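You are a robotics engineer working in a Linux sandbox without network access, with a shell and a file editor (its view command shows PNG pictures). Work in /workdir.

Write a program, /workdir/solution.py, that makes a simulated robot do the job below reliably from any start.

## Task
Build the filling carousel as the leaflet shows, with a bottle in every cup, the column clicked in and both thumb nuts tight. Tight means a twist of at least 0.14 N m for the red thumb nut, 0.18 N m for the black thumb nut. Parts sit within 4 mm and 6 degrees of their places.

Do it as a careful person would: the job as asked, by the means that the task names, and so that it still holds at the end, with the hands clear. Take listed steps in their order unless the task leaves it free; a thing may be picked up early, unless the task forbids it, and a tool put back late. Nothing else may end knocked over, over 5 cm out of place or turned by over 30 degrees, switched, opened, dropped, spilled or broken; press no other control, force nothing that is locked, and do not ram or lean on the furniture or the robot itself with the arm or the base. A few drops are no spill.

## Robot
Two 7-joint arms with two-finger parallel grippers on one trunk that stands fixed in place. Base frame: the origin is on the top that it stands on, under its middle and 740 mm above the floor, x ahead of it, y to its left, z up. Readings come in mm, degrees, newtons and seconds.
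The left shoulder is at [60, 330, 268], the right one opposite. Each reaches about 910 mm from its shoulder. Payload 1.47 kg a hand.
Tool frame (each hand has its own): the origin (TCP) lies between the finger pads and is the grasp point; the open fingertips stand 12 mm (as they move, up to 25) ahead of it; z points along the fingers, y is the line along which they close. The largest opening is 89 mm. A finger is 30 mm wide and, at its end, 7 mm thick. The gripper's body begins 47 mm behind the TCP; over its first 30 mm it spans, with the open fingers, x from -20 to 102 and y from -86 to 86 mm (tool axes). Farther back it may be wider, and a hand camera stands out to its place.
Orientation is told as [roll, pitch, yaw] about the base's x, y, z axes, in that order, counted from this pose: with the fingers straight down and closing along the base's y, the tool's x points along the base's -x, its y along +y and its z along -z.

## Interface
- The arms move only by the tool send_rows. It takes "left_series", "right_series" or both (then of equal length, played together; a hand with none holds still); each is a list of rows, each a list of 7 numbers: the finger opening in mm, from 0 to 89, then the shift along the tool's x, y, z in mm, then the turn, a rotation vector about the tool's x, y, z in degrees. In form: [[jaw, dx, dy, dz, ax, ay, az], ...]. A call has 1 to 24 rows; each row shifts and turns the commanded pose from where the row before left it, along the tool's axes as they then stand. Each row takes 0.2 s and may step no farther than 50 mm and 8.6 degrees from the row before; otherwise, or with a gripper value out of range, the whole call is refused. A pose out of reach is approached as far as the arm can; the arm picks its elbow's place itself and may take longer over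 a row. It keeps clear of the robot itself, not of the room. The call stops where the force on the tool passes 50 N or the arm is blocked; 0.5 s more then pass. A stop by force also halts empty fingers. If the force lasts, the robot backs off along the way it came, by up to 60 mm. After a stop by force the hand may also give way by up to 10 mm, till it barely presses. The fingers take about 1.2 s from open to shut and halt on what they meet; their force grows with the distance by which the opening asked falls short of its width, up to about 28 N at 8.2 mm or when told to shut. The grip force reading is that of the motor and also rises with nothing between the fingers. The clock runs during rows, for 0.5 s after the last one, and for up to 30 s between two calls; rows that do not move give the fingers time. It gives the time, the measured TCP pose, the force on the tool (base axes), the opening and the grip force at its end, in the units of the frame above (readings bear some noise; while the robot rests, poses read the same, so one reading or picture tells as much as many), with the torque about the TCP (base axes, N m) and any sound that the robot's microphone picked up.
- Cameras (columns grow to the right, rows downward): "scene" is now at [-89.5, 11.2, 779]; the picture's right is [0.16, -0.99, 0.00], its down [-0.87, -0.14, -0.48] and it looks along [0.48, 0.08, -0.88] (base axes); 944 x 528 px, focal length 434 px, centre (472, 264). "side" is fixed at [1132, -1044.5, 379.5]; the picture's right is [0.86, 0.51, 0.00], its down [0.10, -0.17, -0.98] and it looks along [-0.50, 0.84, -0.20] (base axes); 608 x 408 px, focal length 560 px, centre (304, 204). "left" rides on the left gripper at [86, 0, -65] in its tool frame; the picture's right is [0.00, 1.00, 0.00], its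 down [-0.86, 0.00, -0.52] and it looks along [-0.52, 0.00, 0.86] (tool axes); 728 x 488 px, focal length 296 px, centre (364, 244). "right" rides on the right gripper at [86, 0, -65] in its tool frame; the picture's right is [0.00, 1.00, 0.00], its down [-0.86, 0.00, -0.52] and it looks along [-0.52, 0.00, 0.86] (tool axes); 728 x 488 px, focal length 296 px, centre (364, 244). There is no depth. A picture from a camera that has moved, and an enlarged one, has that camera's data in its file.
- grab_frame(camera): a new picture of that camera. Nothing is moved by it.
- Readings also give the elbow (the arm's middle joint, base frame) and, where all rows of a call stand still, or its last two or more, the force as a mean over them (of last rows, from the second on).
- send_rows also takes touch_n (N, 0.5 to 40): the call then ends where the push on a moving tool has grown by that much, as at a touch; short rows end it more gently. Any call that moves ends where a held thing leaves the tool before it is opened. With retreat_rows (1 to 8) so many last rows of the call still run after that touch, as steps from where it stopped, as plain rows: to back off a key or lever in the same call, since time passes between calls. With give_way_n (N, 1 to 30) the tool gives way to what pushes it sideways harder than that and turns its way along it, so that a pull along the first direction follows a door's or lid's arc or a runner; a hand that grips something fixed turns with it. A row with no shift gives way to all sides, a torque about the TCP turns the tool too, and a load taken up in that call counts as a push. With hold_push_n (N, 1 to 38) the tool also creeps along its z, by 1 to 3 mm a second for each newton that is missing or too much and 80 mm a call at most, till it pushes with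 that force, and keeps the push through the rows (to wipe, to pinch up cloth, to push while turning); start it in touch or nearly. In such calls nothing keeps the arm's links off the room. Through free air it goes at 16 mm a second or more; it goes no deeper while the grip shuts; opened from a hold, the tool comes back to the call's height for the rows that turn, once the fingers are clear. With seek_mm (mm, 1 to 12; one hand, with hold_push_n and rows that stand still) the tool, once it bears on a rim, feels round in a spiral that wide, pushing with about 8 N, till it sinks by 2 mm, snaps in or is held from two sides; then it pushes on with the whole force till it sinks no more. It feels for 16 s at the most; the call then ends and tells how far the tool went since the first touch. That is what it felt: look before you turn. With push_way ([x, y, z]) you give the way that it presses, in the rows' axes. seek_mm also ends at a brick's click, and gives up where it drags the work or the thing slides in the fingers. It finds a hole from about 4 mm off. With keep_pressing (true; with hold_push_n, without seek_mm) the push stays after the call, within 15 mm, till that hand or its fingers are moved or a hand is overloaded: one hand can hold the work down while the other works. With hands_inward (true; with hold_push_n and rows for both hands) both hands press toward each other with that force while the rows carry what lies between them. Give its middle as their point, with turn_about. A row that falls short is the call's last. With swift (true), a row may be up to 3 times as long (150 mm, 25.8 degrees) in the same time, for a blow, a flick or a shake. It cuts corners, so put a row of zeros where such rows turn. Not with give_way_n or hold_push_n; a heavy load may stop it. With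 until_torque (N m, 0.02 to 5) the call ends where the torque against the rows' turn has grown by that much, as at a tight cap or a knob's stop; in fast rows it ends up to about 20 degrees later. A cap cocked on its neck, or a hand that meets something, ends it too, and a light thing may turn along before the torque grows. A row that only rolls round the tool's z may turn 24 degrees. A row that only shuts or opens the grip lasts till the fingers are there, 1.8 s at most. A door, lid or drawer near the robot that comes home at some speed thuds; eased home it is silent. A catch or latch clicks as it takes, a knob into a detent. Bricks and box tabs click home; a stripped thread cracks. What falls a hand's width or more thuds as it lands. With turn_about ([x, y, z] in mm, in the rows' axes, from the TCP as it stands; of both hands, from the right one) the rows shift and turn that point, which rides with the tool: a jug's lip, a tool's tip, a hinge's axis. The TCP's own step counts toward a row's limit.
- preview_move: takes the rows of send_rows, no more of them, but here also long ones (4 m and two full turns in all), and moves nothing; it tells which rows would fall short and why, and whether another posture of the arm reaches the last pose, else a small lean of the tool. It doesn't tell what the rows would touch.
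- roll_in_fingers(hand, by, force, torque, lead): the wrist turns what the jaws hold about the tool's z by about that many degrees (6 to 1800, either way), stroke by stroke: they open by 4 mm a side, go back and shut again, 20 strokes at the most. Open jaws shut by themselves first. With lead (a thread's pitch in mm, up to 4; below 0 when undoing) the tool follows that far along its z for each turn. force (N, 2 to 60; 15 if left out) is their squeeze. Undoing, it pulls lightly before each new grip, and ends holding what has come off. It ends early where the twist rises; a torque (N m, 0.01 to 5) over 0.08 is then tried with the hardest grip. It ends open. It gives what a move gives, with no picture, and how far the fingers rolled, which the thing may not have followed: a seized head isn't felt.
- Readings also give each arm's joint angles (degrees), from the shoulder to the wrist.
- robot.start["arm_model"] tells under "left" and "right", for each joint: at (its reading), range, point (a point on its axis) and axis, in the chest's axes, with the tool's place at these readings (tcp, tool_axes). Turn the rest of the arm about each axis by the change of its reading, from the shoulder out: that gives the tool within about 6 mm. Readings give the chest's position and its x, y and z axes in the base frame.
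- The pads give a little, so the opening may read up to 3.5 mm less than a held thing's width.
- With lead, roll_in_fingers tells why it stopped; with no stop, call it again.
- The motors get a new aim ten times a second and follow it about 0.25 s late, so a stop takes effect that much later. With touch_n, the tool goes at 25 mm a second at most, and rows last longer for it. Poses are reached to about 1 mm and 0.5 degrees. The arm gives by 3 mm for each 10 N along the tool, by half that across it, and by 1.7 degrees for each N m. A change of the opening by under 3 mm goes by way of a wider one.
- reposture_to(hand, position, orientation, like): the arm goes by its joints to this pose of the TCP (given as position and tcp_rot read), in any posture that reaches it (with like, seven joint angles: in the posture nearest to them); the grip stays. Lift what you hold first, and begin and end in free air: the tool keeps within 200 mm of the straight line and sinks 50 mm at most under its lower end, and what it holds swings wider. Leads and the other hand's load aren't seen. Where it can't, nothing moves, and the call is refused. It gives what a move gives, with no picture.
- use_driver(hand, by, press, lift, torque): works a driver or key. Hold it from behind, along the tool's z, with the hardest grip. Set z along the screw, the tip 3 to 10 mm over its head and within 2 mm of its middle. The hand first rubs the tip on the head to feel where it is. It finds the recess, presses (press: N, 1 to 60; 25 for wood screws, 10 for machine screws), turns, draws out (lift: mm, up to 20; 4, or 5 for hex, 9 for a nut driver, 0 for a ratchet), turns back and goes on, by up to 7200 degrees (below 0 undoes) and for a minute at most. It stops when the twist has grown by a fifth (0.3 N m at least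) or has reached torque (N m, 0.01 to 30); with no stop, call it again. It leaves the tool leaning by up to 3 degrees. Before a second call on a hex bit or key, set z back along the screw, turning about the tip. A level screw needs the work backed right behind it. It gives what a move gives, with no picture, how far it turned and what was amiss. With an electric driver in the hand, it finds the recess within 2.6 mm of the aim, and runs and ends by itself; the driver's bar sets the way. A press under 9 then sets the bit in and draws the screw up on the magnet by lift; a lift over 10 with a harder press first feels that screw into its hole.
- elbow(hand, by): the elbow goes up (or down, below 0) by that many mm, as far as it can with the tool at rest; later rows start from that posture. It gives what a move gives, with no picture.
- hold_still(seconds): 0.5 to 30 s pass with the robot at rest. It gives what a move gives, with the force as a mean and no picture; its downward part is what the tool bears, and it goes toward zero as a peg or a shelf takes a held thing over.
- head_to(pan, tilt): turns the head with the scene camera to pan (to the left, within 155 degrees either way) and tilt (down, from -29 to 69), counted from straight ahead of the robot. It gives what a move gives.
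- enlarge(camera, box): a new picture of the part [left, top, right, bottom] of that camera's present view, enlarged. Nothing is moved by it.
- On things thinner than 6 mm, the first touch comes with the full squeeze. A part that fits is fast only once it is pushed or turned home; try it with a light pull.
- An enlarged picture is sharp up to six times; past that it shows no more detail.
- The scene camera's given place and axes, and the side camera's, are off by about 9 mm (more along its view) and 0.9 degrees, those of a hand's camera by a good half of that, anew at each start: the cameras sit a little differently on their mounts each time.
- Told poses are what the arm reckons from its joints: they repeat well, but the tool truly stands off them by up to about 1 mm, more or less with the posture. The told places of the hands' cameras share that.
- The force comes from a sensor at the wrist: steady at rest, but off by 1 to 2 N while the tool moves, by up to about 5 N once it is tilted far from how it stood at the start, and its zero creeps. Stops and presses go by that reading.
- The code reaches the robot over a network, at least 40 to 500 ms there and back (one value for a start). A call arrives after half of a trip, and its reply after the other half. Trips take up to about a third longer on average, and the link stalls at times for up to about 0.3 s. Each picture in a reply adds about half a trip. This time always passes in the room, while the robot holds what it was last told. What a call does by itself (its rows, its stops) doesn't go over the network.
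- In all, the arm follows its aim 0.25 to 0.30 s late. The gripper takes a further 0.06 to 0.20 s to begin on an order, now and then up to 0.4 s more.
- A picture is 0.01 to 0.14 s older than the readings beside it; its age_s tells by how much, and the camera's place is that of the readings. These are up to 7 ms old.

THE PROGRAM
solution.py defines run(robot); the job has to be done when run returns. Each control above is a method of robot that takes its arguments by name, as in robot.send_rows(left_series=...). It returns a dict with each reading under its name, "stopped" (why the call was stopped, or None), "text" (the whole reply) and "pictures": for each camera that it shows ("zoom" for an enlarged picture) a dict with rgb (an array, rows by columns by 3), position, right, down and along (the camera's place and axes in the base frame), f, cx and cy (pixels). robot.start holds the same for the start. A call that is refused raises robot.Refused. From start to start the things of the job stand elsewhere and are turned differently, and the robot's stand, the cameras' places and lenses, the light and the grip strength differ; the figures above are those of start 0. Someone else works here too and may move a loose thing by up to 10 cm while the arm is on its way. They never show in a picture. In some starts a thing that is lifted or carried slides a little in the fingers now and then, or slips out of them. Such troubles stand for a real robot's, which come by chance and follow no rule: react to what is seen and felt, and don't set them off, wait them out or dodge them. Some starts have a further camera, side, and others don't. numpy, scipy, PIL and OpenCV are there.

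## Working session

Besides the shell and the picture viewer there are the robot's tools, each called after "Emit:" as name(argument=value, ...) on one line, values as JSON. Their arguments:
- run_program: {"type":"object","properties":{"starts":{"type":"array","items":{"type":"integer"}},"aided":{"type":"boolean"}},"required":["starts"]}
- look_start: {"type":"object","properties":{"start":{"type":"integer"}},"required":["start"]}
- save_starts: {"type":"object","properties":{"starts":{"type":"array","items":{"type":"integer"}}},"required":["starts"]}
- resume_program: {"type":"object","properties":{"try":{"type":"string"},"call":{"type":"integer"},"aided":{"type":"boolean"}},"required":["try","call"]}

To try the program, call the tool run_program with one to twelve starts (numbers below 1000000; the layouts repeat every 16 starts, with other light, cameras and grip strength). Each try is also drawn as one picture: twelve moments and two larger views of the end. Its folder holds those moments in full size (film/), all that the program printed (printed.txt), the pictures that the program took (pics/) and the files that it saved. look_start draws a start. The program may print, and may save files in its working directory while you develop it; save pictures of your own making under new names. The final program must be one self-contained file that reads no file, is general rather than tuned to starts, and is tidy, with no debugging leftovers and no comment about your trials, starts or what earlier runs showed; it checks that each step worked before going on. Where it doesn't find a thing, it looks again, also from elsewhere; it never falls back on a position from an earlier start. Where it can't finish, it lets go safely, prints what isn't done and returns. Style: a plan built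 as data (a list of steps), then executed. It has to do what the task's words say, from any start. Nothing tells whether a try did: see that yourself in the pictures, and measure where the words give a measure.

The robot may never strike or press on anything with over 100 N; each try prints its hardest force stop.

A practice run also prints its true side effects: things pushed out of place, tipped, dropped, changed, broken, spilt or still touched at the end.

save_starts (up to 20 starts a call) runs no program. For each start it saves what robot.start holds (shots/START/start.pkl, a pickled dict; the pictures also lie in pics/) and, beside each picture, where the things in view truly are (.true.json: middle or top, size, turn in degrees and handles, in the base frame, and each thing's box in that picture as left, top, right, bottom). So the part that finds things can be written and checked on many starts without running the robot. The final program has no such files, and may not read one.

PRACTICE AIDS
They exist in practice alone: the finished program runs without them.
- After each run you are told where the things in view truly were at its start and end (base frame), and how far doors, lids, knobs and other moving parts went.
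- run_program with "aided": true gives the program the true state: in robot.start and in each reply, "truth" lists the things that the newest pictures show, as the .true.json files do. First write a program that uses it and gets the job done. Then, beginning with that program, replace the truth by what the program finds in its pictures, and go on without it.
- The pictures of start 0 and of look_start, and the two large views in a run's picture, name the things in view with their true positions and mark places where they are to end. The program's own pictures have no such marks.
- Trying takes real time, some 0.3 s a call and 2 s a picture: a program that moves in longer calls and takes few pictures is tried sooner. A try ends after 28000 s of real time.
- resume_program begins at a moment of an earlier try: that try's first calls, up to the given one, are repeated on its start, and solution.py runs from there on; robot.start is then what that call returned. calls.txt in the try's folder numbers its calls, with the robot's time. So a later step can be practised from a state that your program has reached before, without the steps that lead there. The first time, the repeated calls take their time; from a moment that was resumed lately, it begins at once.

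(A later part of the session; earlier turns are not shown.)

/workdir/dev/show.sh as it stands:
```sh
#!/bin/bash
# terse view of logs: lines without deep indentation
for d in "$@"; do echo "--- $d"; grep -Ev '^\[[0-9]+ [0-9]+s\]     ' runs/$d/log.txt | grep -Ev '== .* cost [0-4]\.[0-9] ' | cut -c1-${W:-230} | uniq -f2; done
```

```bash
cd /workdir; for r in runs/035*; do W=200 dev/show.sh $(basename $r) | grep -v "SHORT\|SWERVE\|winding\|cost [0-5]\.\|tighten True" | head -30; done
```

```text
--- 035_start19
[55 97s] survey 52cpu [] [array([ 1. , -2.6,  4.5, -0.2, -0.5, -0.3]), array([-1.6, -4.9,  0.6, -0.2, -0.5, -0.3])]
[96 182s]  SLID turntable [ 1.5  1.4  0.1 -0.5  0.2 -0. ] w 29.6  g [-0.  0.  1.] 0.81 0.78
[102 198s]    send r hold_=10 | the right: [-1.6, 0.8, -31.0] / row 6 (right hand): it sank and bears again, or is held from two sides | F [-0.1 -0.2  0.7] w 29.6 at [415.2   6.2  58.4]
[131 378s]    roll r torqu=0.17 | fingers rolled: 490.0 / strokes: 5 / stopped: the twist at the wrist rose to the torque asked for | F [-0.2  0.6 -0.1] w 41.6 at [415.8   5.8  79.5]
[278 568s] == bottle [176. 334.  40.] t0 left cost 6.0 w19.2 slant 30 tip [-3.9 -0.8 70. ] 2cpu
[305 605s] == column [ 300. -246.   22.] t90 right cost 9.6 w16 slant 45 tip [ 4.   0.  62.5] 0cpu
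[327 640s]    send r touch=6 | heard: snap / row 1 (right hand): TOUCH | F [ 0.5  1.5 -1.6] w 16.0 at [401.1 120.6  95.5]
[404 899s]    roll r torqu=0.22 | fingers rolled: 490.0 / strokes: 5 / stopped: the twist at the wrist rose to the torque asked for | F [-0.1  0.5  0. ] w 42.0 at [414.7 121.  179.4]
[440 949s]    send l hold_=10 | the left: [-0.4, 0.9, -11.2] / row 6 (left hand): it sank and bears again, or is held from two sides | F [-0.6  0.   1. ] w 51.2 at [416.1  59.5 173.9]
[501 1042s] The carousel is built.
[501 1042s] END [501, 1041.8]
--- 035_start22
[55 86s] survey 44cpu [] [array([ 0.3,  3.8,  1.9, -0.1, -0.1,  0.1]), array([-9. ,  3.3,  2.5, -0.1,  0.1,  0.4])]
[93 167s]  SLID turntable [ 0.8  0.7  0.6 -0.2  0.3 -0. ] w 30.0  g [0. 0. 1.] 0.77 0.76
[101 179s] == red thumb nut [ 215. -315.    8.] t0 right None 1cpu
[103 184s] == red thumb nut [ 215. -315.    8.] t0 left None 4cpu
[114 245s] == red thumb nut [ 215. -315.    8.] t0 right cost 6.1 w27.3 slant 15 tip [-3.7  1.5  7. ] 56cpu
[135 280s] put down [ 389. -264.   12.] 0
[158 455s]    roll r torqu=0.17 | fingers rolled: 414.0 / strokes: 5 / stopped: the twist at the wrist rose to the torque asked for | F [ 0.  -0.1  0.3] w 41.5 at [510.1  53.9  77.8]
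[303 647s] == bottle [196. 466.  41.] t0 left cost 6.4 w19.2 slant 30 tip [-3.9  0.9 70. ] 12cpu
[329 694s] == column [ 301. -245.   22.] t90 right cost 9.6 w16 slant 45 tip [ 4.  -0.  62.5] 0cpu
[343 720s]   DRIFT right [ 67.   3. -27. 137.  79.  34.  64.] [ 60.   2. -20. 137.  79.  34.  64.]
[349 727s]    send r touch=6 | heard: snap / row 1 (right hand): TOUCH | F [-2.2  1.1 -2. ] w 16.0 at [394.8  41.4  94.8]
[424 985s]    roll r torqu=0.22 | fingers rolled: 543.0 / strokes: 6 / stopped: the twist at the wrist rose to the torque asked for | F [-0.8 -0.9 -0.1] w 41.5 at [395.   55.  180.8]
[512 1118s] The carousel is built.
[512 1118s] END [512, 1117.7]
--- 035_start24
[58 81s] survey 43cpu [] [array([ 0.7, -4.7,  9.8, -0.2,  0.5,  0.5]), array([ 1.4,  0.7,  6.6, -0. ,  0.3,  0.1])]
[130 348s]    roll r torqu=0.17 | fingers rolled: 412.0 / strokes: 5 / stopped: the twist at the wrist rose to the torque asked for | F [-0.2 -0.1 -0.3] w 41.6 at [397.7 -31.4  80.5]
[277 511s] == bottle [161. 247.  40.] t0 left cost 7.5 w19.2 slant 30 tip [ 0. -0. 67.] 1cpu
[303 544s] == column [ 316. -307.   23.] t90 right cost 10.0 w16 slant 45 tip [ 4.   0.  77.5] 1cpu
[325 575s]    send r touch=6 | heard: snap / row 1 (right hand): TOUCH | F [ 0.1  0.1 -2.3] w 16.0 at [366.1  80.  110.2]
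[392 657s]  SLID black thumb nut [ 0.9 -0.3 -1.2 -0.1  1.5 -0. ] w 27.5  g [-0. -0.  1.] 0.62 0.55
[402 822s]    roll r torqu=0.22 | fingers rolled: 542.0 / strokes: 6 / stopped: the twist at the wrist rose to the torque asked for | F [-0.5  0.1  0.3] w 41.6 at [379.6  82.7 178.5]
[489 937s] The carousel is built.
[489 937s] END [489, 937.3]
--- 035_start26
[55 102s] survey 44cpu [] [array([ 0.2,  3.1,  4.3, -0.3, -0.2, -0.3]), array([-1.2,  0.7, -5.9, -0.2,  0. , -0.2])]
[101 208s] == red thumb nut [ 204. -350.    8.] t0 right None 1cpu
[103 217s] == red thumb nut [ 204. -350.    8.] t0 left None 3cpu
[108 235s] == red thumb nut [ 204. -350.    8.] t0 right cost 6.3 w27.3 slant 15 tip [-3.8 -1.4  7. ] 37cpu
[126 291s] put down [ 399. -288.   12.] 0
[148 480s]    roll r torqu=0.17 | fingers rolled: 388.0 / strokes: 5 / stopped: the twist at the wrist rose to the torque asked for | F [-0.7 -0.4  0.4] w 42.0 at [449.3 -30.5  77.7]
[324 755s] == column [ 320. -352.   22.] t90 right cost 9.5 w16 slant 45 tip [ 4.   0.  62.5] 1cpu
[338 782s]  SLID column [ 2.2  0.6 -1.5 -0.   2.2  0.2] w 16.0  g [0.7 0.  0.7] 0.66 0.64
[338 782s] column: the column has slid in the fingers
[349 805s]    send r hold_=10 | the right: [-0.4, 0.3, -0.8] / heard: snap / row 6 (right hand): it sank and bears again, or is held from two sides | F [ 0.1 -0.3 -0.6] w 16.0 at [ 441.  -146.    95.4
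[391 883s]  SLID funnel arm [-0.8 -0.2  2.2 -0.2 -0.4  0.3] w 26.0  g [-0. -0.  1.] 0.74 0.79
[398 899s]    send l hold_=10 | the left: [-0.7, 0.4, -27.0] / row 6 (left hand): it sank and bears again, or is held from two sides | F [-1.   0.7  0.9] w 26.0 at [ 454.  -146.   159.5]
[428 1090s]    roll r torqu=0.22 | fingers rolled: 504.0 / strokes: 5 / stopped: the twist at the wrist rose to the torque asked for | F [-1.  -0.5  0.6] w 42.8 at [ 452.9 -144.9  178.5]
[529 1257s]  DOUBT lid [-0.7 -0.3 -2.3 -0.9  2.6 -0. ] 0.72 3.54 
[540 1294s] The carousel is built.
[540 1294s] END [540, 1293.5]
```

```bash
cd /workdir; ls; ls dev runs | head -120; wc -l src/*.py; cat dev/build.sh
```

```text
__pycache__
data
dev
pics
runs
shots
solution.py
src
start0
v
dev:
ba.py
build.sh
dbg1.py
dry.py
e1.py
e2.py
ed.py
g1.py
g2.py
g3.py
g4.py
g5.py
g6.py
g7.py
g8.py
g9.py
k1.py
k2.py
lib.py
m1.py
m2.py
m3.py
m4.py
m5.py
meas.py
mini.py
mock.py
mont.py
show.sh
stub.py
t_drop.py
t_fine.py
t_log.py
t_null.py
t_prev.py
t_res.py
t_show.py
t_survey.py
t_x.py
topview.py
v1.py
v10.py
v11.py
v12.py
v2.py
v3.py
v4.py
v5.py
v6.py
v7.py
v8.py
v9.py

runs:
002_start0
003_start0
004_start0
005_start0
006_start0
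007_start0
008_start0
009_start0
009_start1
009_start10
009_start2
010_start0
010_start1
011_start2
011_start3
011_start4
011_start5
011_start6
011_start7
011_start8
012_start10
012_start11
012_start12
012_start13
012_start14
012_start15
012_start9
013_start3
014_start3
015_start3
016_start0
016_start15
016_start2
016_start7
017_start0
018_start0
019_start2
019_start7
020_start7
021_start7
022_start10
022_start4
023_start16
023_start31
024_start16
025_start0
026_start16
026_start31
027_start17
027_start47
028_start17
029_start47
030_start18
030_start21
030_start23
030_start25
031_start17
032_start25
033_start25
034_start25
035_start19
035_start22
035_start24
035_start26
   278 src/a_geometry.py
   172 src/b_arm.py
   170 src/c_kit.py
   293 src/d_vision.py
    98 src/e_scene.py
   320 src/f_hand.py
   350 src/g_find.py
   232 src/h_grasp.py
   472 src/i_work.py
    39 src/j_plan.py
  2424 total
#!/bin/bash
cd /workdir; cat src/*.py "$@" > solution.py; python3 -m py_compile solution.py && echo built
```

Emit:
run_program(starts=[27,28,29,30,32,33,37,41])

```text
start 27: the simulator could not run this start; take another

start 28: the program ran to its end; ended at 1116 s after 507 calls; force stops 0; side effects: none; picture: runs/036_start28/film.png
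truly, at the start (base frame, mm): carousel base middle [394.0, -60.0, 30.0], turned 92.0 degrees; thrust ring middle [385.0, -427.0, 16.0], turned 92.0 degrees; turntable middle [526.0, -395.0, 27.0], turned -112.0 degrees; index pin middle [367.0, -347.0, 26.0], turned 95.0 degrees; ruled bottle middle [343.0, 412.0, 40.0], turned 172.0 degrees; ruled bottle middle [576.0, 31.0, 40.0], turned -109.0 degrees; ruled bottle middle [230.0, 301.0, 40.0], turned -93.0 degrees; ruled bottle middle [301.0, 225.0, 44.0], turned 40.0 degrees; ruled bottle middle [424.0, 299.0, 44.0], turned -177.0 degrees; ruled bottle middle [215.0, 203.0, 40.0], turned -63.0 degrees; spacer tube middle [375.0, -211.0, 35.0], turned -8.0 degrees; funnel arm middle [341.0, 136.0, 19.0], turned 165.0 degrees; collar funnel middle [455.0, 143.0, 35.0], turned 90.0 degrees; strainer middle [537.0, 304.0, 13.0], turned -117.0 degrees; dust lid middle [480.0, 407.0, 13.0], turned 113.0 degrees; square column middle [312.0, -349.0, 22.0], turned -37.0 degrees
truly, at the end (base frame, mm): carousel base middle [394.0, -60.0, 30.0], turned 92.0 degrees; thrust ring middle [394.0, -92.0, 17.0], turned 89.0 degrees; turntable middle [394.0, -92.0, 34.0], turned -88.0 degrees; index pin middle [468.0, -90.0, 26.0], turned 47.0 degrees; ruled bottle middle [349.0, -119.0, 63.0], turned -166.0 degrees; ruled bottle middle [393.0, -40.0, 63.0], turned -107.0 degrees; ruled bottle middle [441.0, -117.0, 63.0], turned -82.0 degrees; ruled bottle middle [396.0, -144.0, 63.0], turned 29.0 degrees; ruled bottle middle [349.0, -67.0, 63.0], turned 157.0 degrees; ruled bottle middle [439.0, -65.0, 63.0], turned -43.0 degrees; spacer tube middle [392.0, 23.0, 85.0], turned 1.0 degrees; funnel arm middle [392.0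, -8.0, 135.0], turned 91.0 degrees; collar funnel middle [392.0, -40.0, 135.0], turned 82.0 degrees; strainer middle [392.0, -40.0, 167.0], turned -115.0 degrees; dust lid middle [392.0, -40.0, 183.0], turned 120.0 degrees; square column middle [391.0, 23.0, 87.0], turned -179.0 degrees
calls 507 sim 1116 cpu 140 real 1829 MB 674

start 29: the simulator could not run this start; take another

start 30: the simulator could not run this start; take another

start 32: the simulator could not run this start; take another

start 33: the program ran to its end; ended at 4 s after 3 calls; force stops 0; side effects: none; picture: runs/036_start33/film.png
truly, at the start (base frame, mm): carousel base middle [386.0, -39.0, 30.0], turned 94.0 degrees; thrust ring middle [389.0, -453.0, 16.0], turned 93.0 degrees; turntable middle [530.0, -421.0, 27.0], turned -75.0 degrees; index pin middle [562.0, -119.0, 22.0], turned -40.0 degrees; ruled bottle middle [390.0, 169.0, 44.0], turned -79.0 degrees; ruled bottle middle [294.0, 252.0, 44.0], turned 4.0 degrees; ruled bottle middle [488.0, 422.0, 40.0], turned 10.0 degrees; ruled bottle middle [606.0, 190.0, 40.0], turned 98.0 degrees; ruled bottle middle [328.0, 125.0, 44.0], turned 16.0 degrees; ruled bottle middle [135.0, 228.0, 40.0], turned -13.0 degrees; spacer tube middle [572.0, -60.0, 35.0], turned -96.0 degrees; funnel arm middle [540.0, 206.0, 27.0], turned 90.0 degrees; collar funnel middle [548.0, 294.0, 33.0], turned -82.0 degrees; strainer middle [374.0, 370.0, 9.0], turned -67.0 degrees; dust lid middle [469.0, 280.0, 17.0], turned -20.0 degrees; square column middle [314.0, -377.0, 22.0], turned -7.0 degrees
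truly, at the end (base frame, mm): carousel base middle [386.0, -39.0, 30.0], turned 94.0 degrees; thrust ring middle [389.0, -453.0, 16.0], turned 93.0 degrees; turntable middle [530.0, -421.0, 27.0], turned -75.0 degrees; index pin middle [562.0, -119.0, 22.0], turned -40.0 degrees; ruled bottle middle [390.0, 169.0, 44.0], turned -79.0 degrees; ruled bottle middle [294.0, 252.0, 44.0], turned 4.0 degrees; ruled bottle middle [488.0, 422.0, 40.0], turned 10.0 degrees; ruled bottle middle [606.0, 190.0, 40.0], turned 98.0 degrees; ruled bottle middle [328.0, 125.0, 44.0], turned 16.0 degrees; ruled bottle middle [135.0, 228.0, 40.0], turned -13.0 degrees; spacer tube middle [572.0, -60.0, 35.0], turned -96.0 degrees; funnel arm middle [540.0, 206.0, 27.0], turned 90.0 degrees; collar funnel middle [548.0, 294.0, 33.0], turned -82.0 degrees; strainer middle [374.0, 370.0, 9.0], turned -67.0 degrees; dust lid middle [469.0, 280.0, 17.0], turned -20.0 degrees; square column middle [314.0, -377.0, 22.0], turned -7.0 degrees
calls 3 sim 4 cpu 2 real 4 MB 135

start 37: the simulator could not run this start; take another

start 41: the simulator could not run this start; take another
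```

```bash
cd /workdir; ls runs | tail -10; cat runs/036_start33/printed.txt | cut -c1-400 | head -40; cat runs/036_start33/calls.txt | cut -c1-300; for s in 27 29 30 32 37 41; do ls -la runs/036_start$s 2>/dev/null | head; done; free -m
```

```text
035_start24
035_start26
036_start27
036_start28
036_start29
036_start30
036_start32
036_start33
036_start37
036_start41
calls 3 sim 4 cpu 2 real 4 MB 135
1 1.3 s send_rows
2 2.1 s send_rows
3 4.1 s reposture_to
total 144
drwxr-xr-x  5 agent agent   4096 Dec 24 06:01 .
drwxr-xr-x 74 agent agent   4096 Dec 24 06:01 ..
drwxr-xr-x  2 agent agent   4096 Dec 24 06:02 .link
-rw-r--r--  1 agent agent    610 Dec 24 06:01 log.txt
drwxr-xr-x  2 agent agent   4096 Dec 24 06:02 pics
-rw-r--r--  1 agent agent      0 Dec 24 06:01 printed.txt
-rw-r--r--  1 agent agent 121761 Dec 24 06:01 solution.py
drwxr-xr-x  2 agent agent   4096 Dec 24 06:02 views
total 144
drwxr-xr-x  5 agent agent   4096 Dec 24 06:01 .
drwxr-xr-x 74 agent agent   4096 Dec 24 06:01 ..
drwxr-xr-x  2 agent agent   4096 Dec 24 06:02 .link
-rw-r--r--  1 agent agent    389 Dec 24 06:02 log.txt
drwxr-xr-x  2 agent agent   4096 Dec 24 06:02 pics
-rw-r--r--  1 agent agent      0 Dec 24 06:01 printed.txt
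-rw-r--r--  1 agent agent 121761 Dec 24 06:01 solution.py
drwxr-xr-x  2 agent agent   4096 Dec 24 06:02 views
total 144
drwxr-xr-x  5 agent agent   4096 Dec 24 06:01 .
drwxr-xr-x 74 agent agent   4096 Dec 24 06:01 ..
drwxr-xr-x  2 agent agent   4096 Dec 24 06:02 .link
-rw-r--r--  1 agent agent    294 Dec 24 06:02 log.txt
drwxr-xr-x  2 agent agent   4096 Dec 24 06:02 pics
-rw-r--r--  1 agent agent      0 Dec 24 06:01 printed.txt
-rw-r--r--  1 agent agent 121761 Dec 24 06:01 solution.py
drwxr-xr-x  2 agent agent   4096 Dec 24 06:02 views
total 144
drwxr-xr-x  5 agent agent   4096 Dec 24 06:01 .
drwxr-xr-x 74 agent agent   4096 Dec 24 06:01 ..
drwxr-xr-x  2 agent agent   4096 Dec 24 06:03 .link
-rw-r--r--  1 agent agent    388 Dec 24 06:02 log.txt
drwxr-xr-x  2 agent agent   4096 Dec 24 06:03 pics
-rw-r--r--  1 agent agent      0 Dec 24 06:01 printed.txt
-rw-r--r--  1 agent agent 121761 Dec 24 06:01 solution.py
drwxr-xr-x  2 agent agent   4096 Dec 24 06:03 views
total 144
drwxr-xr-x  5 agent agent   4096 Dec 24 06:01 .
drwxr-xr-x 74 agent agent   4096 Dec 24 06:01 ..
drwxr-xr-x  2 agent agent   4096 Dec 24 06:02 .link
-rw-r--r--  1 agent agent    291 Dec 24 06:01 log.txt
drwxr-xr-x  2 agent agent   4096 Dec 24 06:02 pics
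-rw-r--r--  1 agent agent      0 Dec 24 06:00 printed.txt
-rw-r--r--  1 agent agent 121761 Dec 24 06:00 solution.py
drwxr-xr-x  2 agent agent   4096 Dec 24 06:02 views
total 144
drwxr-xr-x  5 agent agent   4096 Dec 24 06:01 .
drwxr-xr-x 74 agent agent   4096 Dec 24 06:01 ..
drwxr-xr-x  2 agent agent   4096 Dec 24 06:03 .link
-rw-r--r--  1 agent agent    291 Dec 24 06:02 log.txt
drwxr-xr-x  2 agent agent   4096 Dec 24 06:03 pics
-rw-r--r--  1 agent agent      0 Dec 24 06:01 printed.txt
-rw-r--r--  1 agent agent 121761 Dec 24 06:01 solution.py
drwxr-xr-x  2 agent agent   4096 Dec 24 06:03 views
               total        used        free      shared  buff/cache   available
Mem:            3984         346        3478          13         389        3638
Swap:              0           0           0
```

```bash
cd /workdir; cat src/j_plan.py; cat dev/t_log.py; cat dev/show.sh
```

```text
# ---------------------------------------------------------------- the plan

def make_plan():
    return [
        Step(insert, RING, BASE, STUD @ shift(z=PLATE_TOP), rise=43, drop=2),
        Step(insert, TURNTABLE, BASE, STUD @ shift(z=19), rise=41),
        Step(screw, RED_NUT, BASE, STUD @ shift(z=50), rise=9, twist=0.14),
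        Step(lock, PIN, BASE, PIN_HOLE @ shift(z=3.5), rise=40),
        *[Step(insert, BOTTLE, TURNTABLE, cup, rise=19) for cup in CUPS],
        Step(click, COLUMN, BASE, SOCKET @ shift(z=15), rise=30),
        Step(insert, TUBE, COLUMN, shift(z=34.6), rise=112),
        Step(insert, ARM, COLUMN, shift(z=104.7), rise=42),
        Step(screw, BLACK_NUT, COLUMN, shift(z=134.7), rise=9, twist=0.18),
        Step(insert, FUNNEL, ARM, ARM_HOLE @ shift(z=-14), rise=28),
        Step(insert, STRAINER, FUNNEL, shift(z=52), rise=7),
        Step(insert, LID, STRAINER, shift(z=12), rise=7),
    ]


def run(robot):
    scene = Scene()
    left, right = hands = Hand(robot, "left", scene), Hand(robot, "right", scene)
    left.other, right.other = right, left
    plan = make_plan()
    try:
        survey(scene, hands)
        for _ in range(3):
            open_steps = [step for step in plan if not step.part]
            for step in open_steps:
                carry_out(scene, hands, step)
            if open_steps:
                inspect(scene, hands, plan)
    except Trouble as trouble:
        print(f"Giving up: {trouble}")
    leave(hands)
    undone = [step.kind.name for step in plan if not step.part]
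    print("Not done: " + ", ".join(undone) if undone else "The carousel is built.")


# ======== dev logging (not part of the solution)
import pickle as _pk, time as _tm, builtins as _bi, os as _os
_LOG = open('log.txt', 'w', buffering=1); _N = [0, 0.0]
np.set_printoptions(precision=1, suppress=True, linewidth=200)
def print(*a): _bi.print(f'[{_N[0]} {_N[1]:.0f}s]', *a, file=_LOG)
class _Robot:
    def __init__(s, r): s.r = r; s.start = r.start; s.Refused = r.Refused; s.truth = r.start.get('truth')
    def __getattr__(s, name):
        f = getattr(s.r, name)
        def g(**k):
            try: rep = f(**k)
            except s.Refused as e:
                print('REFUSED', name, e); raise
            _N[0] += 1; _N[1] = rep.get('time_s', _N[1])
            if rep.get('truth'): s.truth = rep['truth']
            h = k.get('hand') or ('left' if 'left_series' in k else 'right')
            opt = ' '.join(f'{a[:5]}={b if not isinstance(b,float) else round(b,2)}' for a, b in k.items() if a in ('touch_n', 'hold_push_n', 'torque', 'until_torque'))
            words = [l for l in rep.get('text', '').split('\n') if l and not any(l.startswith(w) for w in ('left_', 'right_', 'time_s', 'chest', 'head pan', 'truth', 'left joints', 'right joints'))]
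            words = ' / '.join(words).replace('the force on the tool changed by as much as was asked', 'TOUCH').replace("; the commanded pose now lies on the row's line, as far along as the tool got", '').replace('; the commanded pose is now the measured one', '').replace('stopped in row', 'row').replace(' tool went since the first touch', '')
            if name == 'reposture_to' and np.abs(np.array(rep[h + '_joint angles']) - k['like']).max() > 4: print('  SWERVE', h, np.array(k['like']).round(), np.array(rep[h + '_joint angles']).round())
            if 'short' in words: print('  SHORT', name, words[:300])
            elif name in ('send_rows', 'roll_in_fingers', 'reposture_to', 'hold_still') and (opt or rep['stopped'] or 'heard' in words):
                print('  ' if 'heard' in words or rep['stopped'] and 'TOUCH' not in words else '    ', name[:4], h[0], opt, '|', words[:300], '| F', np.array(rep[h + '_force']), 'w', rep[h + '_width'], 'at', np.array(rep[h + '_position']))
            return rep
        return g
def _wrap(name, before=None, after=None):
    f = globals()[name]
    def g(*a, **k):
        st = before(*a, **k) if before else None; t0 = _tm.process_time()
        r = f(*a, **k)
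        if after: after(st, r, _tm.process_time() - t0, *a, **k)
        return r
    globals()[name] = g
_S = {}
_look = Hand.look
def _look2(self, box=None):
    v = _look(self, box); v.n = _N[0]; _S['view'] = v; _S['hands'] = (self, self.other) if self.sign > 0 else (self.other, self)
    _os.makedirs('views', exist_ok=True)
    cv2.imwrite(f'views/{_N[0]}.png', v.rgb[..., ::-1], [cv2.IMWRITE_PNG_COMPRESSION, 1])
    _pk.dump(dict(side=self.side, told=v.told, f=v.f, centre=v.centre, blockers=v.blockers, mount=self.camera.mount, white=self.camera.white, at=self.at, width=self.width, q=self.q,
                  things=_things(self.scene), load=self.scene.things.index(self.load) if self.load else None, truth=self.robot.truth), open(f'views/{_N[0]}.pkl', 'wb'))
    return v
Hand.look = _look2
def _things(scene): return [(TRAYS.index(t.kind) if t.kind in TRAYS else t.kind.name, t.pose, t.built) for t in scene.things]
def _err(thing):
    tr = _S['hands'][0].robot.truth
    if not tr: return ''
    tr = tr['things'] if isinstance(tr, dict) else tr
    key = thing.kind.name.replace('funnel arm', 'l arm').replace('funnel', 'r funnel')
    c = [np.array(t['centre']) - thing.middle for t in tr if key in t['name']]
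    return 'err ' + str(min(c, key=np.linalg.norm)) if c else ''
def _d(A, B, kind):
    return np.r_[apply(B, kind.shape.middle) - apply(A, kind.shape.middle), rotation_vector(B[:3, :3] @ A[:3, :3].T)]
_wrap('survey', None, lambda st, r, t, scene, hands: print('survey', f'{t:.0f}cpu', [k.name for k in PARTS if len(scene.all(k)) < k.count], [h.camera.mount for h in hands]))
_wrap('choose_grasp', None, lambda st, g, t, hand, thing, *a, **k: print('==', thing.kind.name, thing.middle.round(), f't{angle(thing.pose[:3,2],Z):.0f}', hand.side, g and f'cost {g.cost:.1f} w{g.grip.width} slant {angle((thing.pose@g.tool)[:3,2],-Z):.0f} tip {apply(g.tool,fingertip(g.grip.width)*Z)}', f'{t:.0f}cpu'))
_wrap('track', lambda scene, thing, views: thing.pose, lambda st, r, t, scene, thing, views: print('     track', _d(st, thing.pose, thing.kind), '%.2f %.2f' % likeness(views[-1:], thing.kind, thing.pose, scene.hider(thing))))
_wrap('check_hold', lambda hand, *a: hand.hold, lambda st, r, t, hand, *a: print('     hold' if r < 1.5 else ' SLID', hand.load.kind.name, _d(st, hand.hold, hand.load.kind), 'w', hand.width, _err(hand.load), 'g', -hand.at[2, :3], '%.2f %.2f' % likeness([_S['view']], hand.load.kind, hand.load.pose, hand.scene.hider(hand.load))))
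_wrap('check_base', lambda hand, onto: (hand.scene.one(BASE).pose, onto.pose), lambda st, r, t, hand, onto: print('     base', _d(st[0], hand.scene.one(BASE).pose, BASE)[[0, 1, 5]], 'onto', _d(st[1], onto.pose, onto.kind)))
_wrap('sink', None, lambda st, r, t, hand, T: print('     sink', round(r, 1)))
_wrap('seek', lambda hand, push: hand.at, lambda st, r, t, hand, push: None)
_wrap('tighten', None, lambda st, r, t, hand, twist: print('   tighten', r, _S.pop('mz', None)))
_mv = Hand.move
def _mv2(self, *a, **k):
    r = _mv(self, *a, **k)
    if self.jaw == 0 and not self.load: _S.setdefault('mz', []).append(float(self.moment[2]))
    return r
Hand.move = _mv2
def _seat(st, r, t, scene, thing, views):
    hid = scene.hider(thing); T = fit(views, thing.kind.shape, thing.pose, (0.5, 0.5, 0.25, 0.7, 0.7, 2), hid, (4, 2, 1, 0.6))
    print('     sits' if r else ' DOUBT', thing.kind.name, _d(thing.pose, T, thing.kind), '%.2f %.2f' % likeness(views, thing.kind, T, hid), _err(thing))
_wrap('sits', None, _seat)
_wrap('find_base_again', lambda scene, hand: scene.one(BASE).pose, lambda st, r, t, scene, hand: print('base again', _d(st, scene.one(BASE).pose, BASE)))
_wrap('take_stock', lambda scene, *a: {t: t.pose for t in scene.things}, lambda st, r, t, scene, *a: print('stock', f'{t:.0f}cpu', 'gone', [x.kind.name for x in st if x not in scene.things], 'new', [(x.kind.name, x.middle.round().tolist(), round(angle(x.pose[:3, 2], Z))) for x in scene.things if x not in st], 'missing', [k.name for k in PARTS if len(scene.all(k)) < k.count]))
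_wrap('put_down', lambda hand, *a: hand.load, lambda st, r, t, *a: print('put down', st.middle.round(), round(angle(st.pose[:3, 2], Z))))
_wrap('winding_way', None, lambda st, r, t, *a: print('   winding', r and len(r), f'{t:.0f}cpu'))
_sd = Hand.send
def _sd2(self, poses, **k):
    qs = None if k else self.joints.trace(self.q, poses)
    r = _sd(self, poses, **k)
    if qs and not r['stopped'] and np.abs(qs[-1] - self.q).max() > 6: print('  DRIFT', self.side, qs[-1].round(), self.q.round())
    return r
Hand.send = _sd2
_run = run
def run(robot):
    t0 = _tm.time()
    try: _run(_Robot(robot))
    except Exception:
        import traceback; print(traceback.format_exc()); _bi.print('CRASH', traceback.format_exc()[-300:])
    import resource
    print('END', _N)
    _bi.print('calls', _N[0], 'sim', round(_N[1]), 'cpu', round(_tm.process_time()), 'real', round(_tm.time() - t0), 'MB', resource.getrusage(0).ru_maxrss // 1000)
#!/bin/bash
# terse view of logs: lines without deep indentation
for d in "$@"; do echo "--- $d"; grep -Ev '^\[[0-9]+ [0-9]+s\]     ' runs/$d/log.txt | grep -Ev '== .* cost [0-4]\.[0-9] ' | cut -c1-${W:-230} | uniq -f2; done
```

```bash
cd /workdir; for s in 27 29 30 32 33 37 41; do echo "-- $s"; cut -c1-300 runs/036_start$s/log.txt; done; W=200 dev/show.sh 036_start28 | grep -v "SHORT\|SWERVE\|winding\|cost [0-5]\.\|tighten True" | head -30
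```

```text
-- 27
[4 6s]   SWERVE right [ -65.  -27.   35.  126.   16.   78. -127.] [ -60.  -26.   31.  126.   14.   77. -125.]
[11 15s]   SWERVE left [ 37.  -4. -42. 109.  -3.  75.  -4.] [ 33.  -4. -38. 109.  -3.  74.  -4.]
[18 22s]   SWERVE left [ 65. -76. -45. 132. -47. 111. 121.] [ 60. -71. -45. 132. -44. 106. 117.]
[21 26s]   SWERVE left [ 57. -31. -30. 123. -21.  82. 123.] [ 52. -30. -26. 123. -19.  81. 121.]
[22 28s]   SWERVE left [ 55.   9. -14. 113.   2.  58. 129.] [ 59.   9. -19. 113.   3.  59. 129.]
[33 51s]   SWERVE right [  79.    0.  -56.  100.    0.   80. -146.] [  72.   -0.  -49.  100.   -0.   80. -145.]
-- 29
[17 19s]   SWERVE left [ 65. -76. -45. 132. -47. 111. 121.] [ 59. -71. -45. 132. -44. 106. 117.]
[20 22s]   SWERVE left [ 57. -31. -30. 123. -21.  82. 123.] [ 52. -30. -26. 123. -19.  82. 121.]
[21 24s]   SWERVE left [ 55.   9. -14. 113.   2.  58. 129.] [ 59.   9. -19. 113.   3.  58. 129.]
[36 50s]   SWERVE right [  8.  -3. -14. 109.  -1.  75.  -6.] [ 13.  -3. -18. 108.  -1.  75.  -6.]
-- 30
[48 68s]   SWERVE right [ 65. -76. -45. 132. -47. 111. 121.] [ 59. -71. -45. 132. -44. 106. 117.]
[51 72s]   SWERVE right [ 57. -31. -30. 123. -21.  82. 123.] [ 52. -30. -26. 123. -18.  81. 121.]
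[52 74s]   SWERVE right [ 55.   9. -14. 113.   2.  58. 129.] [ 59.   9. -19. 113.   3.  58. 129.]
-- 32
[13 20s]   SWERVE left [ 51.  -6. -55. 109.  -5.  75.  -2.] [ 47.  -5. -51. 108.  -4.  75.  -3.]
[20 26s]   SWERVE left [ 65. -76. -45. 132. -47. 111. 121.] [ 59. -71. -45. 132. -44. 106. 116.]
[23 29s]   SWERVE left [ 57. -31. -30. 123. -21.  82. 123.] [ 52. -30. -26. 123. -19.  81. 121.]
[24 31s]   SWERVE left [ 55.   9. -14. 113.   3.  58. 129.] [ 59.   9. -19. 113.   3.  59. 129.]
-- 33
[2 2s] Giving up: the right hand has no free way
[3 4s] Not done: thrust ring, turntable, red thumb nut, index pin, bottle, bottle, bottle, bottle, bottle, bottle, column, spacer tube, funnel arm, black thumb nut, funnel, strainer, lid
[3 4s] END [3, 4.1]
-- 37
[18 20s]   SWERVE left [ 65. -76. -45. 132. -47. 111. 121.] [ 60. -71. -45. 132. -44. 106. 117.]
[21 22s]   SWERVE left [ 57. -31. -30. 123. -21.  82. 123.] [ 52. -30. -26. 123. -18.  82. 121.]
[22 24s]   SWERVE left [ 55.   9. -14. 113.   3.  58. 129.] [ 59.   9. -19. 113.   3.  59. 128.]
-- 41
[18 26s]   SWERVE left [ 65. -76. -45. 132. -47. 111. 121.] [ 60. -71. -45. 132. -44. 106. 116.]
[21 31s]   SWERVE left [ 57. -31. -30. 123. -21.  82. 123.] [ 52. -30. -26. 123. -19.  82. 121.]
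[22 33s]   SWERVE left [ 55.   9. -14. 113.   3.  58. 129.] [ 59.   9. -19. 113.   3.  59. 129.]
--- 036_start28
[55 75s] survey 36cpu [] [array([-2. ,  1. , -4.4, -0.1,  0.2,  0.2]), array([-1.1, -2.6,  8. , -0.3,  0.3,  0.2])]
[127 383s]    roll r torqu=0.17 | fingers rolled: 533.0 / strokes: 6 / stopped: the twist at the wrist rose to the torque asked for | F [-0.2  0.2  0. ] w 42.1 at [395.1 -91.3  75.6]
[305 641s] == column [ 314. -348.   23.] t90 right cost 9.6 w16 slant 45 tip [ 4.  -0.  62.5] 0cpu
[324 673s]    send r touch=6 | heard: snap / row 1 (right hand): TOUCH | F [-1.2 -0.8 -1. ] w 16.1 at [405.9  23.2  95.6]
[402 946s]    roll r torqu=0.22 | fingers rolled: 543.0 / strokes: 6 / stopped: the twist at the wrist rose to the torque asked for | F [-0.3  0.2 -0.2] w 41.6 at [391.7  22.8 179.3]
[447 1012s]    send l hold_=10 | the left: [-1.0, 0.8, -11.5] / row 6 (left hand): it sank and bears again, or is held from two sides | F [0.1 0.  1.4] w 50.7 at [392.1 -37.7 173.8]
[507 1116s] The carousel is built.
[507 1116s] END [507, 1115.5]
```

```bash
cd /workdir; cat src/f_hand.py
```

```text
# ---------------------------------------------------------------- moving a hand

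WIDE = 89.0
TRAVEL_ROOM = 12.0
LINK_ROOM = 6.0
ELBOW_ROOM = 105.0  # the arm may swing its elbow a little by itself
SWEEP = np.array([1, 1, 1, 1, 0.7, 0.7, 0.4])  # how much room a turn of each joint takes
CAMERA = pose((86, 0, -65), np.array([[0, 1, 0], [-0.8566, 0, -0.516], [-0.516, 0, 0.8566]]).T)


def upright(x, y, z, yaw):
    return tool_pose((x, y, z), (0, 0, yaw))


def by_a_post(T):
    return post_room(T, 40)[0] < 20


def behind_the_leaflet(T):
    return T[0, 3] < 160 and T[2, 3] < 120


def winding_way(start, goal, free, hints):
    """Postures that lead through a tight place, or None: free turns branch out from both ends till they meet,
    first toward the postures of the hints and then at random."""
    trees, tips = ([[start]], [[goal]]), [start[None], goal[None]]

    def grow(side, aim):
        way = trees[side][np.linalg.norm((tips[side] - aim) * SWEEP, axis=1).argmin()]
        for q in np.linspace(way[-1], aim, int(np.linalg.norm((aim - way[-1]) * SWEEP) / 12) + 2)[1:]:
            if not free(way[-1], q):
                break
            way, tips[side] = [*way, q], np.vstack([tips[side], q])
            trees[side].append(way)
        return way

    chance, aims = np.random.default_rng(len(hints)), [*hints, *hints[::-1]]
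    for k in range(1500):
        side = k % 2
        aim = aims[k // 2] if k // 2 < len(aims) else chance.choice(tips[side]) + chance.normal(0, 70, 7) / SWEEP
        branch = grow(side, aim)
        match = grow(1 - side, branch[-1])
        if np.allclose(branch[-1], match[-1]):
            return straightened((branch + match[-2::-1])[::1 - 2 * side], free)
    return None


def straightened(way, free):
    """The way without those postures that can be cut."""
    if len(way) < 3:
        return way
    ahead = next(k for k in range(len(way) - 1, 0, -1) if k == 1 or free(way[0], way[k]))
    return [way[0], *straightened(way[ahead:], free)]


class Hand:
    def __init__(self, robot, side, scene):
        self.robot, self.side, self.scene = robot, side, scene
        self.sign = 1 if side == "left" else -1
        self.joints = Joints(robot.start, side)
        self.home = upright(400, 470 * self.sign, 300, 90 * self.sign)
        self.other = None
        self.camera = Camera(side)
        self.load = self.hold = self.grip = self.base = None
        self.tried, self.barred, self.trail, self.heard = [], [], [], ""
        self.read(robot.start)
        self.aim, self.jaw = self.at, WIDE

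    def read(self, reply):
        self.at = tool_pose(reply[self.side + "_position"], reply[self.side + "_tcp_rot"])
        self.q = np.array(reply[self.side + "_joint angles"], float)
        self.width = float(reply[self.side + "_width"])
        self.force = np.array(reply[self.side + "_force"], float)
        self.moment = np.array(reply[self.side + "_moment"], float)
        self.heard += str(reply.get("heard") or "")
        return reply

    def ask(self, control, **arguments):
        try:
            return getattr(self.robot, control)(**arguments)
        except self.robot.Refused as refusal:
            raise Trouble(f"{control} was refused ({refusal})")

    def call(self, control, **arguments):
        """Runs a control that takes this hand by name and may leave it anywhere."""
        reply = self.read(self.ask(control, hand=self.side, **arguments))
        self.aim = self.at
        return reply

    def series(self, poses):
        """The rows that take the hand from its aim through these poses."""
        rows = [[self.jaw, *difference(A, B).round(4).tolist()] for A, B in zip([self.aim, *poses], poses)]
        return {self.side + "_series": rows}

    def send(self, poses, **options):
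        return self.read(self.ask("send_rows", **self.series(poses), **options))

    def check_reach(self, *goals):
        if "fall short" in self.ask("preview_move", **self.series(goals))["text"]:
            raise Trouble(f"the {self.side} arm would fall short")

    def may_take(self, T, opening):
        """Whether the robot lets its gripper, with this opening, come as near to its posts as this pose is."""
        if not by_a_post(T):
            return True
        if self.jaw != opening:
            self.open(opening)
        return "no clear posture" not in self.ask("preview_move", **self.series([T]))["text"]

    def move(self, *goals, step=45.0, swing=8.4, **options):
        """Goes along straight lines through the goals; gives the last reply."""
        poses, last = [], self.aim
        for goal in goals:
            poses += [last] * bool(poses) + chain(last, [goal], step, swing)
            last = goal
        for first in range(0, len(poses), 24):
            part = poses[first:first + 24]
            reply = self.send(part, **options)
            off = difference(part[-1], self.at)
            strayed = np.linalg.norm(off[:3]) > 2.5 or np.linalg.norm(off[3:]) > 1.5
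            self.aim = self.at if strayed or reply["stopped"] else nudge(part[-1], 0.25 * off)
            self.feel_load()
            if reply["stopped"]:
                break
        return reply

    def feel_load(self):
        """Makes sure that the fingers still hold what they took."""
        if self.load and self.width < self.grip.width - self.grip.give - 4:
            thing, self.load = self.load, None
            thing.pose = self.at @ self.hold
            raise Lost(f"the {thing.kind.name} slipped out of the fingers", thing)

    def go(self, *goals, **how):
        """A move that has to arrive."""
        reply = self.move(*goals, **how)
        if not reply["stopped"] and 2.5 < gap(self.at, goals[-1]) < 15:
            reply = self.move(goals[-1], **how)
        if reply["stopped"] or gap(self.at, goals[-1]) > 4:
            raise Trouble(f"the {self.side} hand did not get there ({reply['stopped'] or 'out of reach'})")

    def open(self, opening):
        self.jaw = float(np.clip(opening, 0, WIDE))
        return self.send([self.aim])

    def clear_view(self):
        if not self.load and self.jaw < WIDE:
            self.open(WIDE)

    def look(self, box=None):
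        """A picture from this hand, or of the part of its view that the box holds."""
        if self.load:
            self.load.pose = self.at @ self.hold
        reply = self.ask("enlarge", camera=self.side, box=box) if box else self.ask("grab_frame", camera=self.side)
        links = link_balls(*self.joints.forward(self.q)[1:])[:3]
        blockers = np.vstack([placed(self.at, finger_balls(self.width)), *links, self.other.body(), HEAD_POST])
        return View(reply["pictures"]["zoom" if box else self.side], self.camera, blockers)

    def box_round(self, at, radius):
        """The part of the picture that holds a ball, or None where that is nearly all of it."""
        whole = self.robot.start["pictures"][self.side]
        size = np.array(whole["rgb"].shape[1::-1])
        x, y, z = apply(inverse(nudge(self.at @ CAMERA, self.camera.mount)), at)
        if z < 1.2 * radius:
            return None
        half = size / size[1] * max(whole["f"] * radius * (x * x + y * y + z * z) / z ** 3, size[1] / 8)
        if half[1] > 0.42 * size[1]:
            return None
        middle = np.clip(np.array([x, y]) / z * whole["f"] + (whole["cx"], whole["cy"]), half, size - half)
        return [int(round(v)) for v in (*(middle - half), *(middle + half))]

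    # ---- room

    def body(self):
        T, points, axes = self.joints.forward(self.q)
        return np.vstack([*link_balls(points, axes), placed(T, hand_balls(round(self.width))[::4])])

    def tool_balls(self, opening):
        """The hand, with what it holds, in the tool's frame."""
        skin = apply(self.hold, self.load.kind.shape.skin) if self.load else np.zeros((0, 3))
        return np.vstack([hand_balls(round(opening)), np.c_[skin, np.zeros(len(skin))]])

    def link_room(self, postures, opening):
        """The room of the links among the things, and of the arm to itself and to the other arm."""
        fixed, tool = np.vstack([self.other.body(), HEAD_POST]), self.tool_balls(opening)
        coarse = np.vstack([tool[tool[:, 3] > 10], tool[tool[:, 3] <= 10][::8]])
        room, moving = 40.0, []
        for q in postures:
            T, points, axes = self.joints.forward(q)
            post, upper, fore, wrist = link_balls(points, axes)
            hand = placed(T, coarse)
            moving += [upper, fore, wrist, (*points[3], ELBOW_ROOM)]
            room = min(room, apart(np.vstack([upper, fore, wrist, hand]), fixed) - 20, post_room(T, opening)[0] + 10,
                       apart(np.vstack([fore, wrist]), post) - 34, apart(np.vstack([wrist, hand]), upper) - 30)
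        return min(room, float(self.scene.room(np.vstack(moving)).min()) - 6)

    def tool_room(self, poses, tool, skip=()):
        """The least room of the hand at each of these poses."""
        return self.scene.room(placed_all(np.array(poses), tool), (self.load, *skip)).reshape(len(poses), -1).min(1)

    def judge(self, ends, opening):
        """A test of whether postures on a way between these two are free; near its ends it may be as tight as there."""
        tool, link_need = self.tool_balls(opening), min(LINK_ROOM, self.link_room(ends[:1], opening) - 2)

        def survey(postures):
            poses = np.array([self.joints.forward(q)[0] for q in postures])
            return poses[:, :3, 3], np.c_[self.tool_room(poses, tool), post_room(poses, opening)]

        def passes(postures):
            if self.link_room(postures[::-2], opening) < link_need:
                return False
            places, rooms = survey(postures)
            needs = end_rooms - 1.5 + 0.1 * cdist(places, end_places)[..., None]
            return (rooms >= np.minimum(needs.min(1), TRAVEL_ROOM)).all()

        end_places, end_rooms = survey(ends)
        return passes

    # ---- ways

    def arches(self, start, goal):
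        """Ways over the things between two poses, lowest first, turning either way round."""
        whole = rotation_vector(goal[:3, :3] @ start[:3, :3].T)
        spins = [0] if abs(whole[2]) < 30 else [0, -360 * np.sign(whole[2])]
        opening = np.array([400, 250 * self.sign, 0])
        lowest = max(start[2, 3], goal[2, 3])
        for detour in (False, True):
            for height in lowest + np.array([0, 30, 60, 100, 150]):
                A, B = raised(start, height - start[2, 3]), raised(goal, height - goal[2, 3])
                for spin in spins:
                    middles = [pose(between(A, B, s)[:3, 3], (turn(Z, spin * s) @ between(A, B, s))[:3, :3]) for s in (1 / 3, 2 / 3)]
                    if detour:
                        middles = [pose((T[:3, 3] + opening + height * Z) / 2, T[:3, :3]) for T in middles]
                    way = [start, *([] if detour else [A]), *(middles if spin or detour else []), B, goal]
                    yield [T for before, T in zip(way, way[1:]) if np.abs(T - before).max() > 0.01] or [goal]

    def arch(self, goal, opening, then):
        """The first free way of straight lines to the goal after which the arm can go on through then."""
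        for way in self.arches(self.at, goal):
            postures = self.joints.trace(self.q, chain(self.at, way, 18, 8))
            if postures and self.can_go_on(postures[-1], then, opening) and self.judge([self.q, postures[-1]], opening)(postures):
                return way
        return None

    def can_go_on(self, q, then, opening):
        if self.link_room([q], opening) < LINK_ROOM:
            return False
        postures = self.joints.trace(q, chain(self.joints.forward(q)[0], then, 40, 8)) if then else [q]
        return bool(postures) and self.link_room(postures, opening) >= LINK_ROOM

    def postures(self, goal, opening, then=()):
        """The postures at the goal from which the arm can go on through then, best first."""
        def cost(q):
            return (-min(self.link_room([q], opening), 25) - 0.5 * min(self.joints.slack(q), 30)
                    + 0.04 * np.abs(q - self.q).sum() + 0.04 * abs(q[2]))
        return (q for q in sorted(self.joints.postures(goal), key=cost) if self.can_go_on(q, then, opening))

    def stops(self, q):
        """Runs of postures that lead from q out into the open: upward, outward, or to an upright upper arm."""
        T = self.joints.forward(q)[0]
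        goals = [*(raised(T, max(height - T[2, 3], 30)) for height in (230, 330)), pose((400, 300 * self.sign, 320), T[:3, :3])]
        lifts = [v for v in (self.joints.solve(goal, q) for goal in goals) if v is not None and self.joints.slack(v) > 3]
        hub = q * (1, 0, 1, 0, 0, 0, 1) + (0, 0, 0, 100, 0, 80, 0)
        return [[], [hub], *[[v] for v in lifts], *[[v, hub] for v in lifts]]

    def swing_way(self, q, opening):
        """Postures through which the joints can turn from where they are to q, or None."""
        passes = self.judge([self.q, q], opening)

        @lru_cache(maxsize=None)
        def free(a, b):
            postures = list(np.linspace(a, b, int(np.abs(np.subtract(a, b)).max() / 4) + 2)[1:])
            return self.joints.slack(postures[-1]) > 3 and passes(postures)

        ways = [[self.q, *a, *b[::-1], q] for a, b in itertools.product(self.stops(self.q), self.stops(q))]
        ways.sort(key=lambda way: np.abs(np.diff(way, axis=0)).sum() + 30 * len(way))
        way = next((way for way in ways if all(free(tuple(a), tuple(b)) for a, b in zip(way, way[1:]))), None)
        if not way and any(behind_the_leaflet(self.joints.forward(end)[0]) for end in (self.q, q)):
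            way = winding_way(self.q, q, lambda a, b: free(tuple(a), tuple(b)), self.trail)
            self.trail = way or self.trail
        return way and way[1:]

    def travel(self, goal, then=(), posture=None):
        """Takes the hand to the goal through free air, in a posture from which it can go on through then."""
        opening = max(self.width, self.jaw)
        if self.tool_room([goal], self.tool_balls(opening))[0] < -2:
            raise Trouble(f"there is no room for the {self.side} hand")
        near = gap(self.at, goal) < 150 and np.linalg.norm(difference(self.at, goal)[3:]) < 100
        way = self.arch(goal, opening, then) if self.load or (near and posture is None) else None
        if way:
            return self.go(*way, step=35 if self.load else 48)
        for q in itertools.chain([] if posture is None else [posture], self.postures(goal, opening, then)):
            way = self.swing_way(q, opening)
            if way:
                return self.swing(way, goal)
        way = self.arch(goal, opening, then)
        if not way:
            raise Trouble(f"the {self.side} hand has no free way")
        self.go(*way)

    def swing(self, way, goal):
        """Turns the joints through these postures, in pieces short enough to stay on the checked way."""
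        pieces = [q for a, b in zip([self.q, *way], way)
                  for q in np.linspace(a, b, int(np.abs((b - a) * SWEEP).max() / 50) + 2)[1:]]
        for q in pieces:
            T = goal if q is pieces[-1] else self.joints.forward(q)[0]
            reply = self.call("reposture_to", position=T[:3, 3].tolist(), orientation=tool_rot(T).tolist(), like=q.tolist())
            self.feel_load()
            if reply["stopped"] or gap(self.at, T) > 5:
                raise Trouble(f"the {self.side} arm did not get there ({reply['stopped'] or 'out of reach'})")
            self.aim = T

    def parked(self):
        return gap(self.at, self.home) < 20

    def park(self):
        if not self.parked():
            self.travel(self.home)
```

Emit:
save_starts(starts=[33])

```text
shots/33: start.pkl, pics/000_scene.true.json, pics/000_right.true.json, pics/000_left.true.json, pics/000_side.true.json
```

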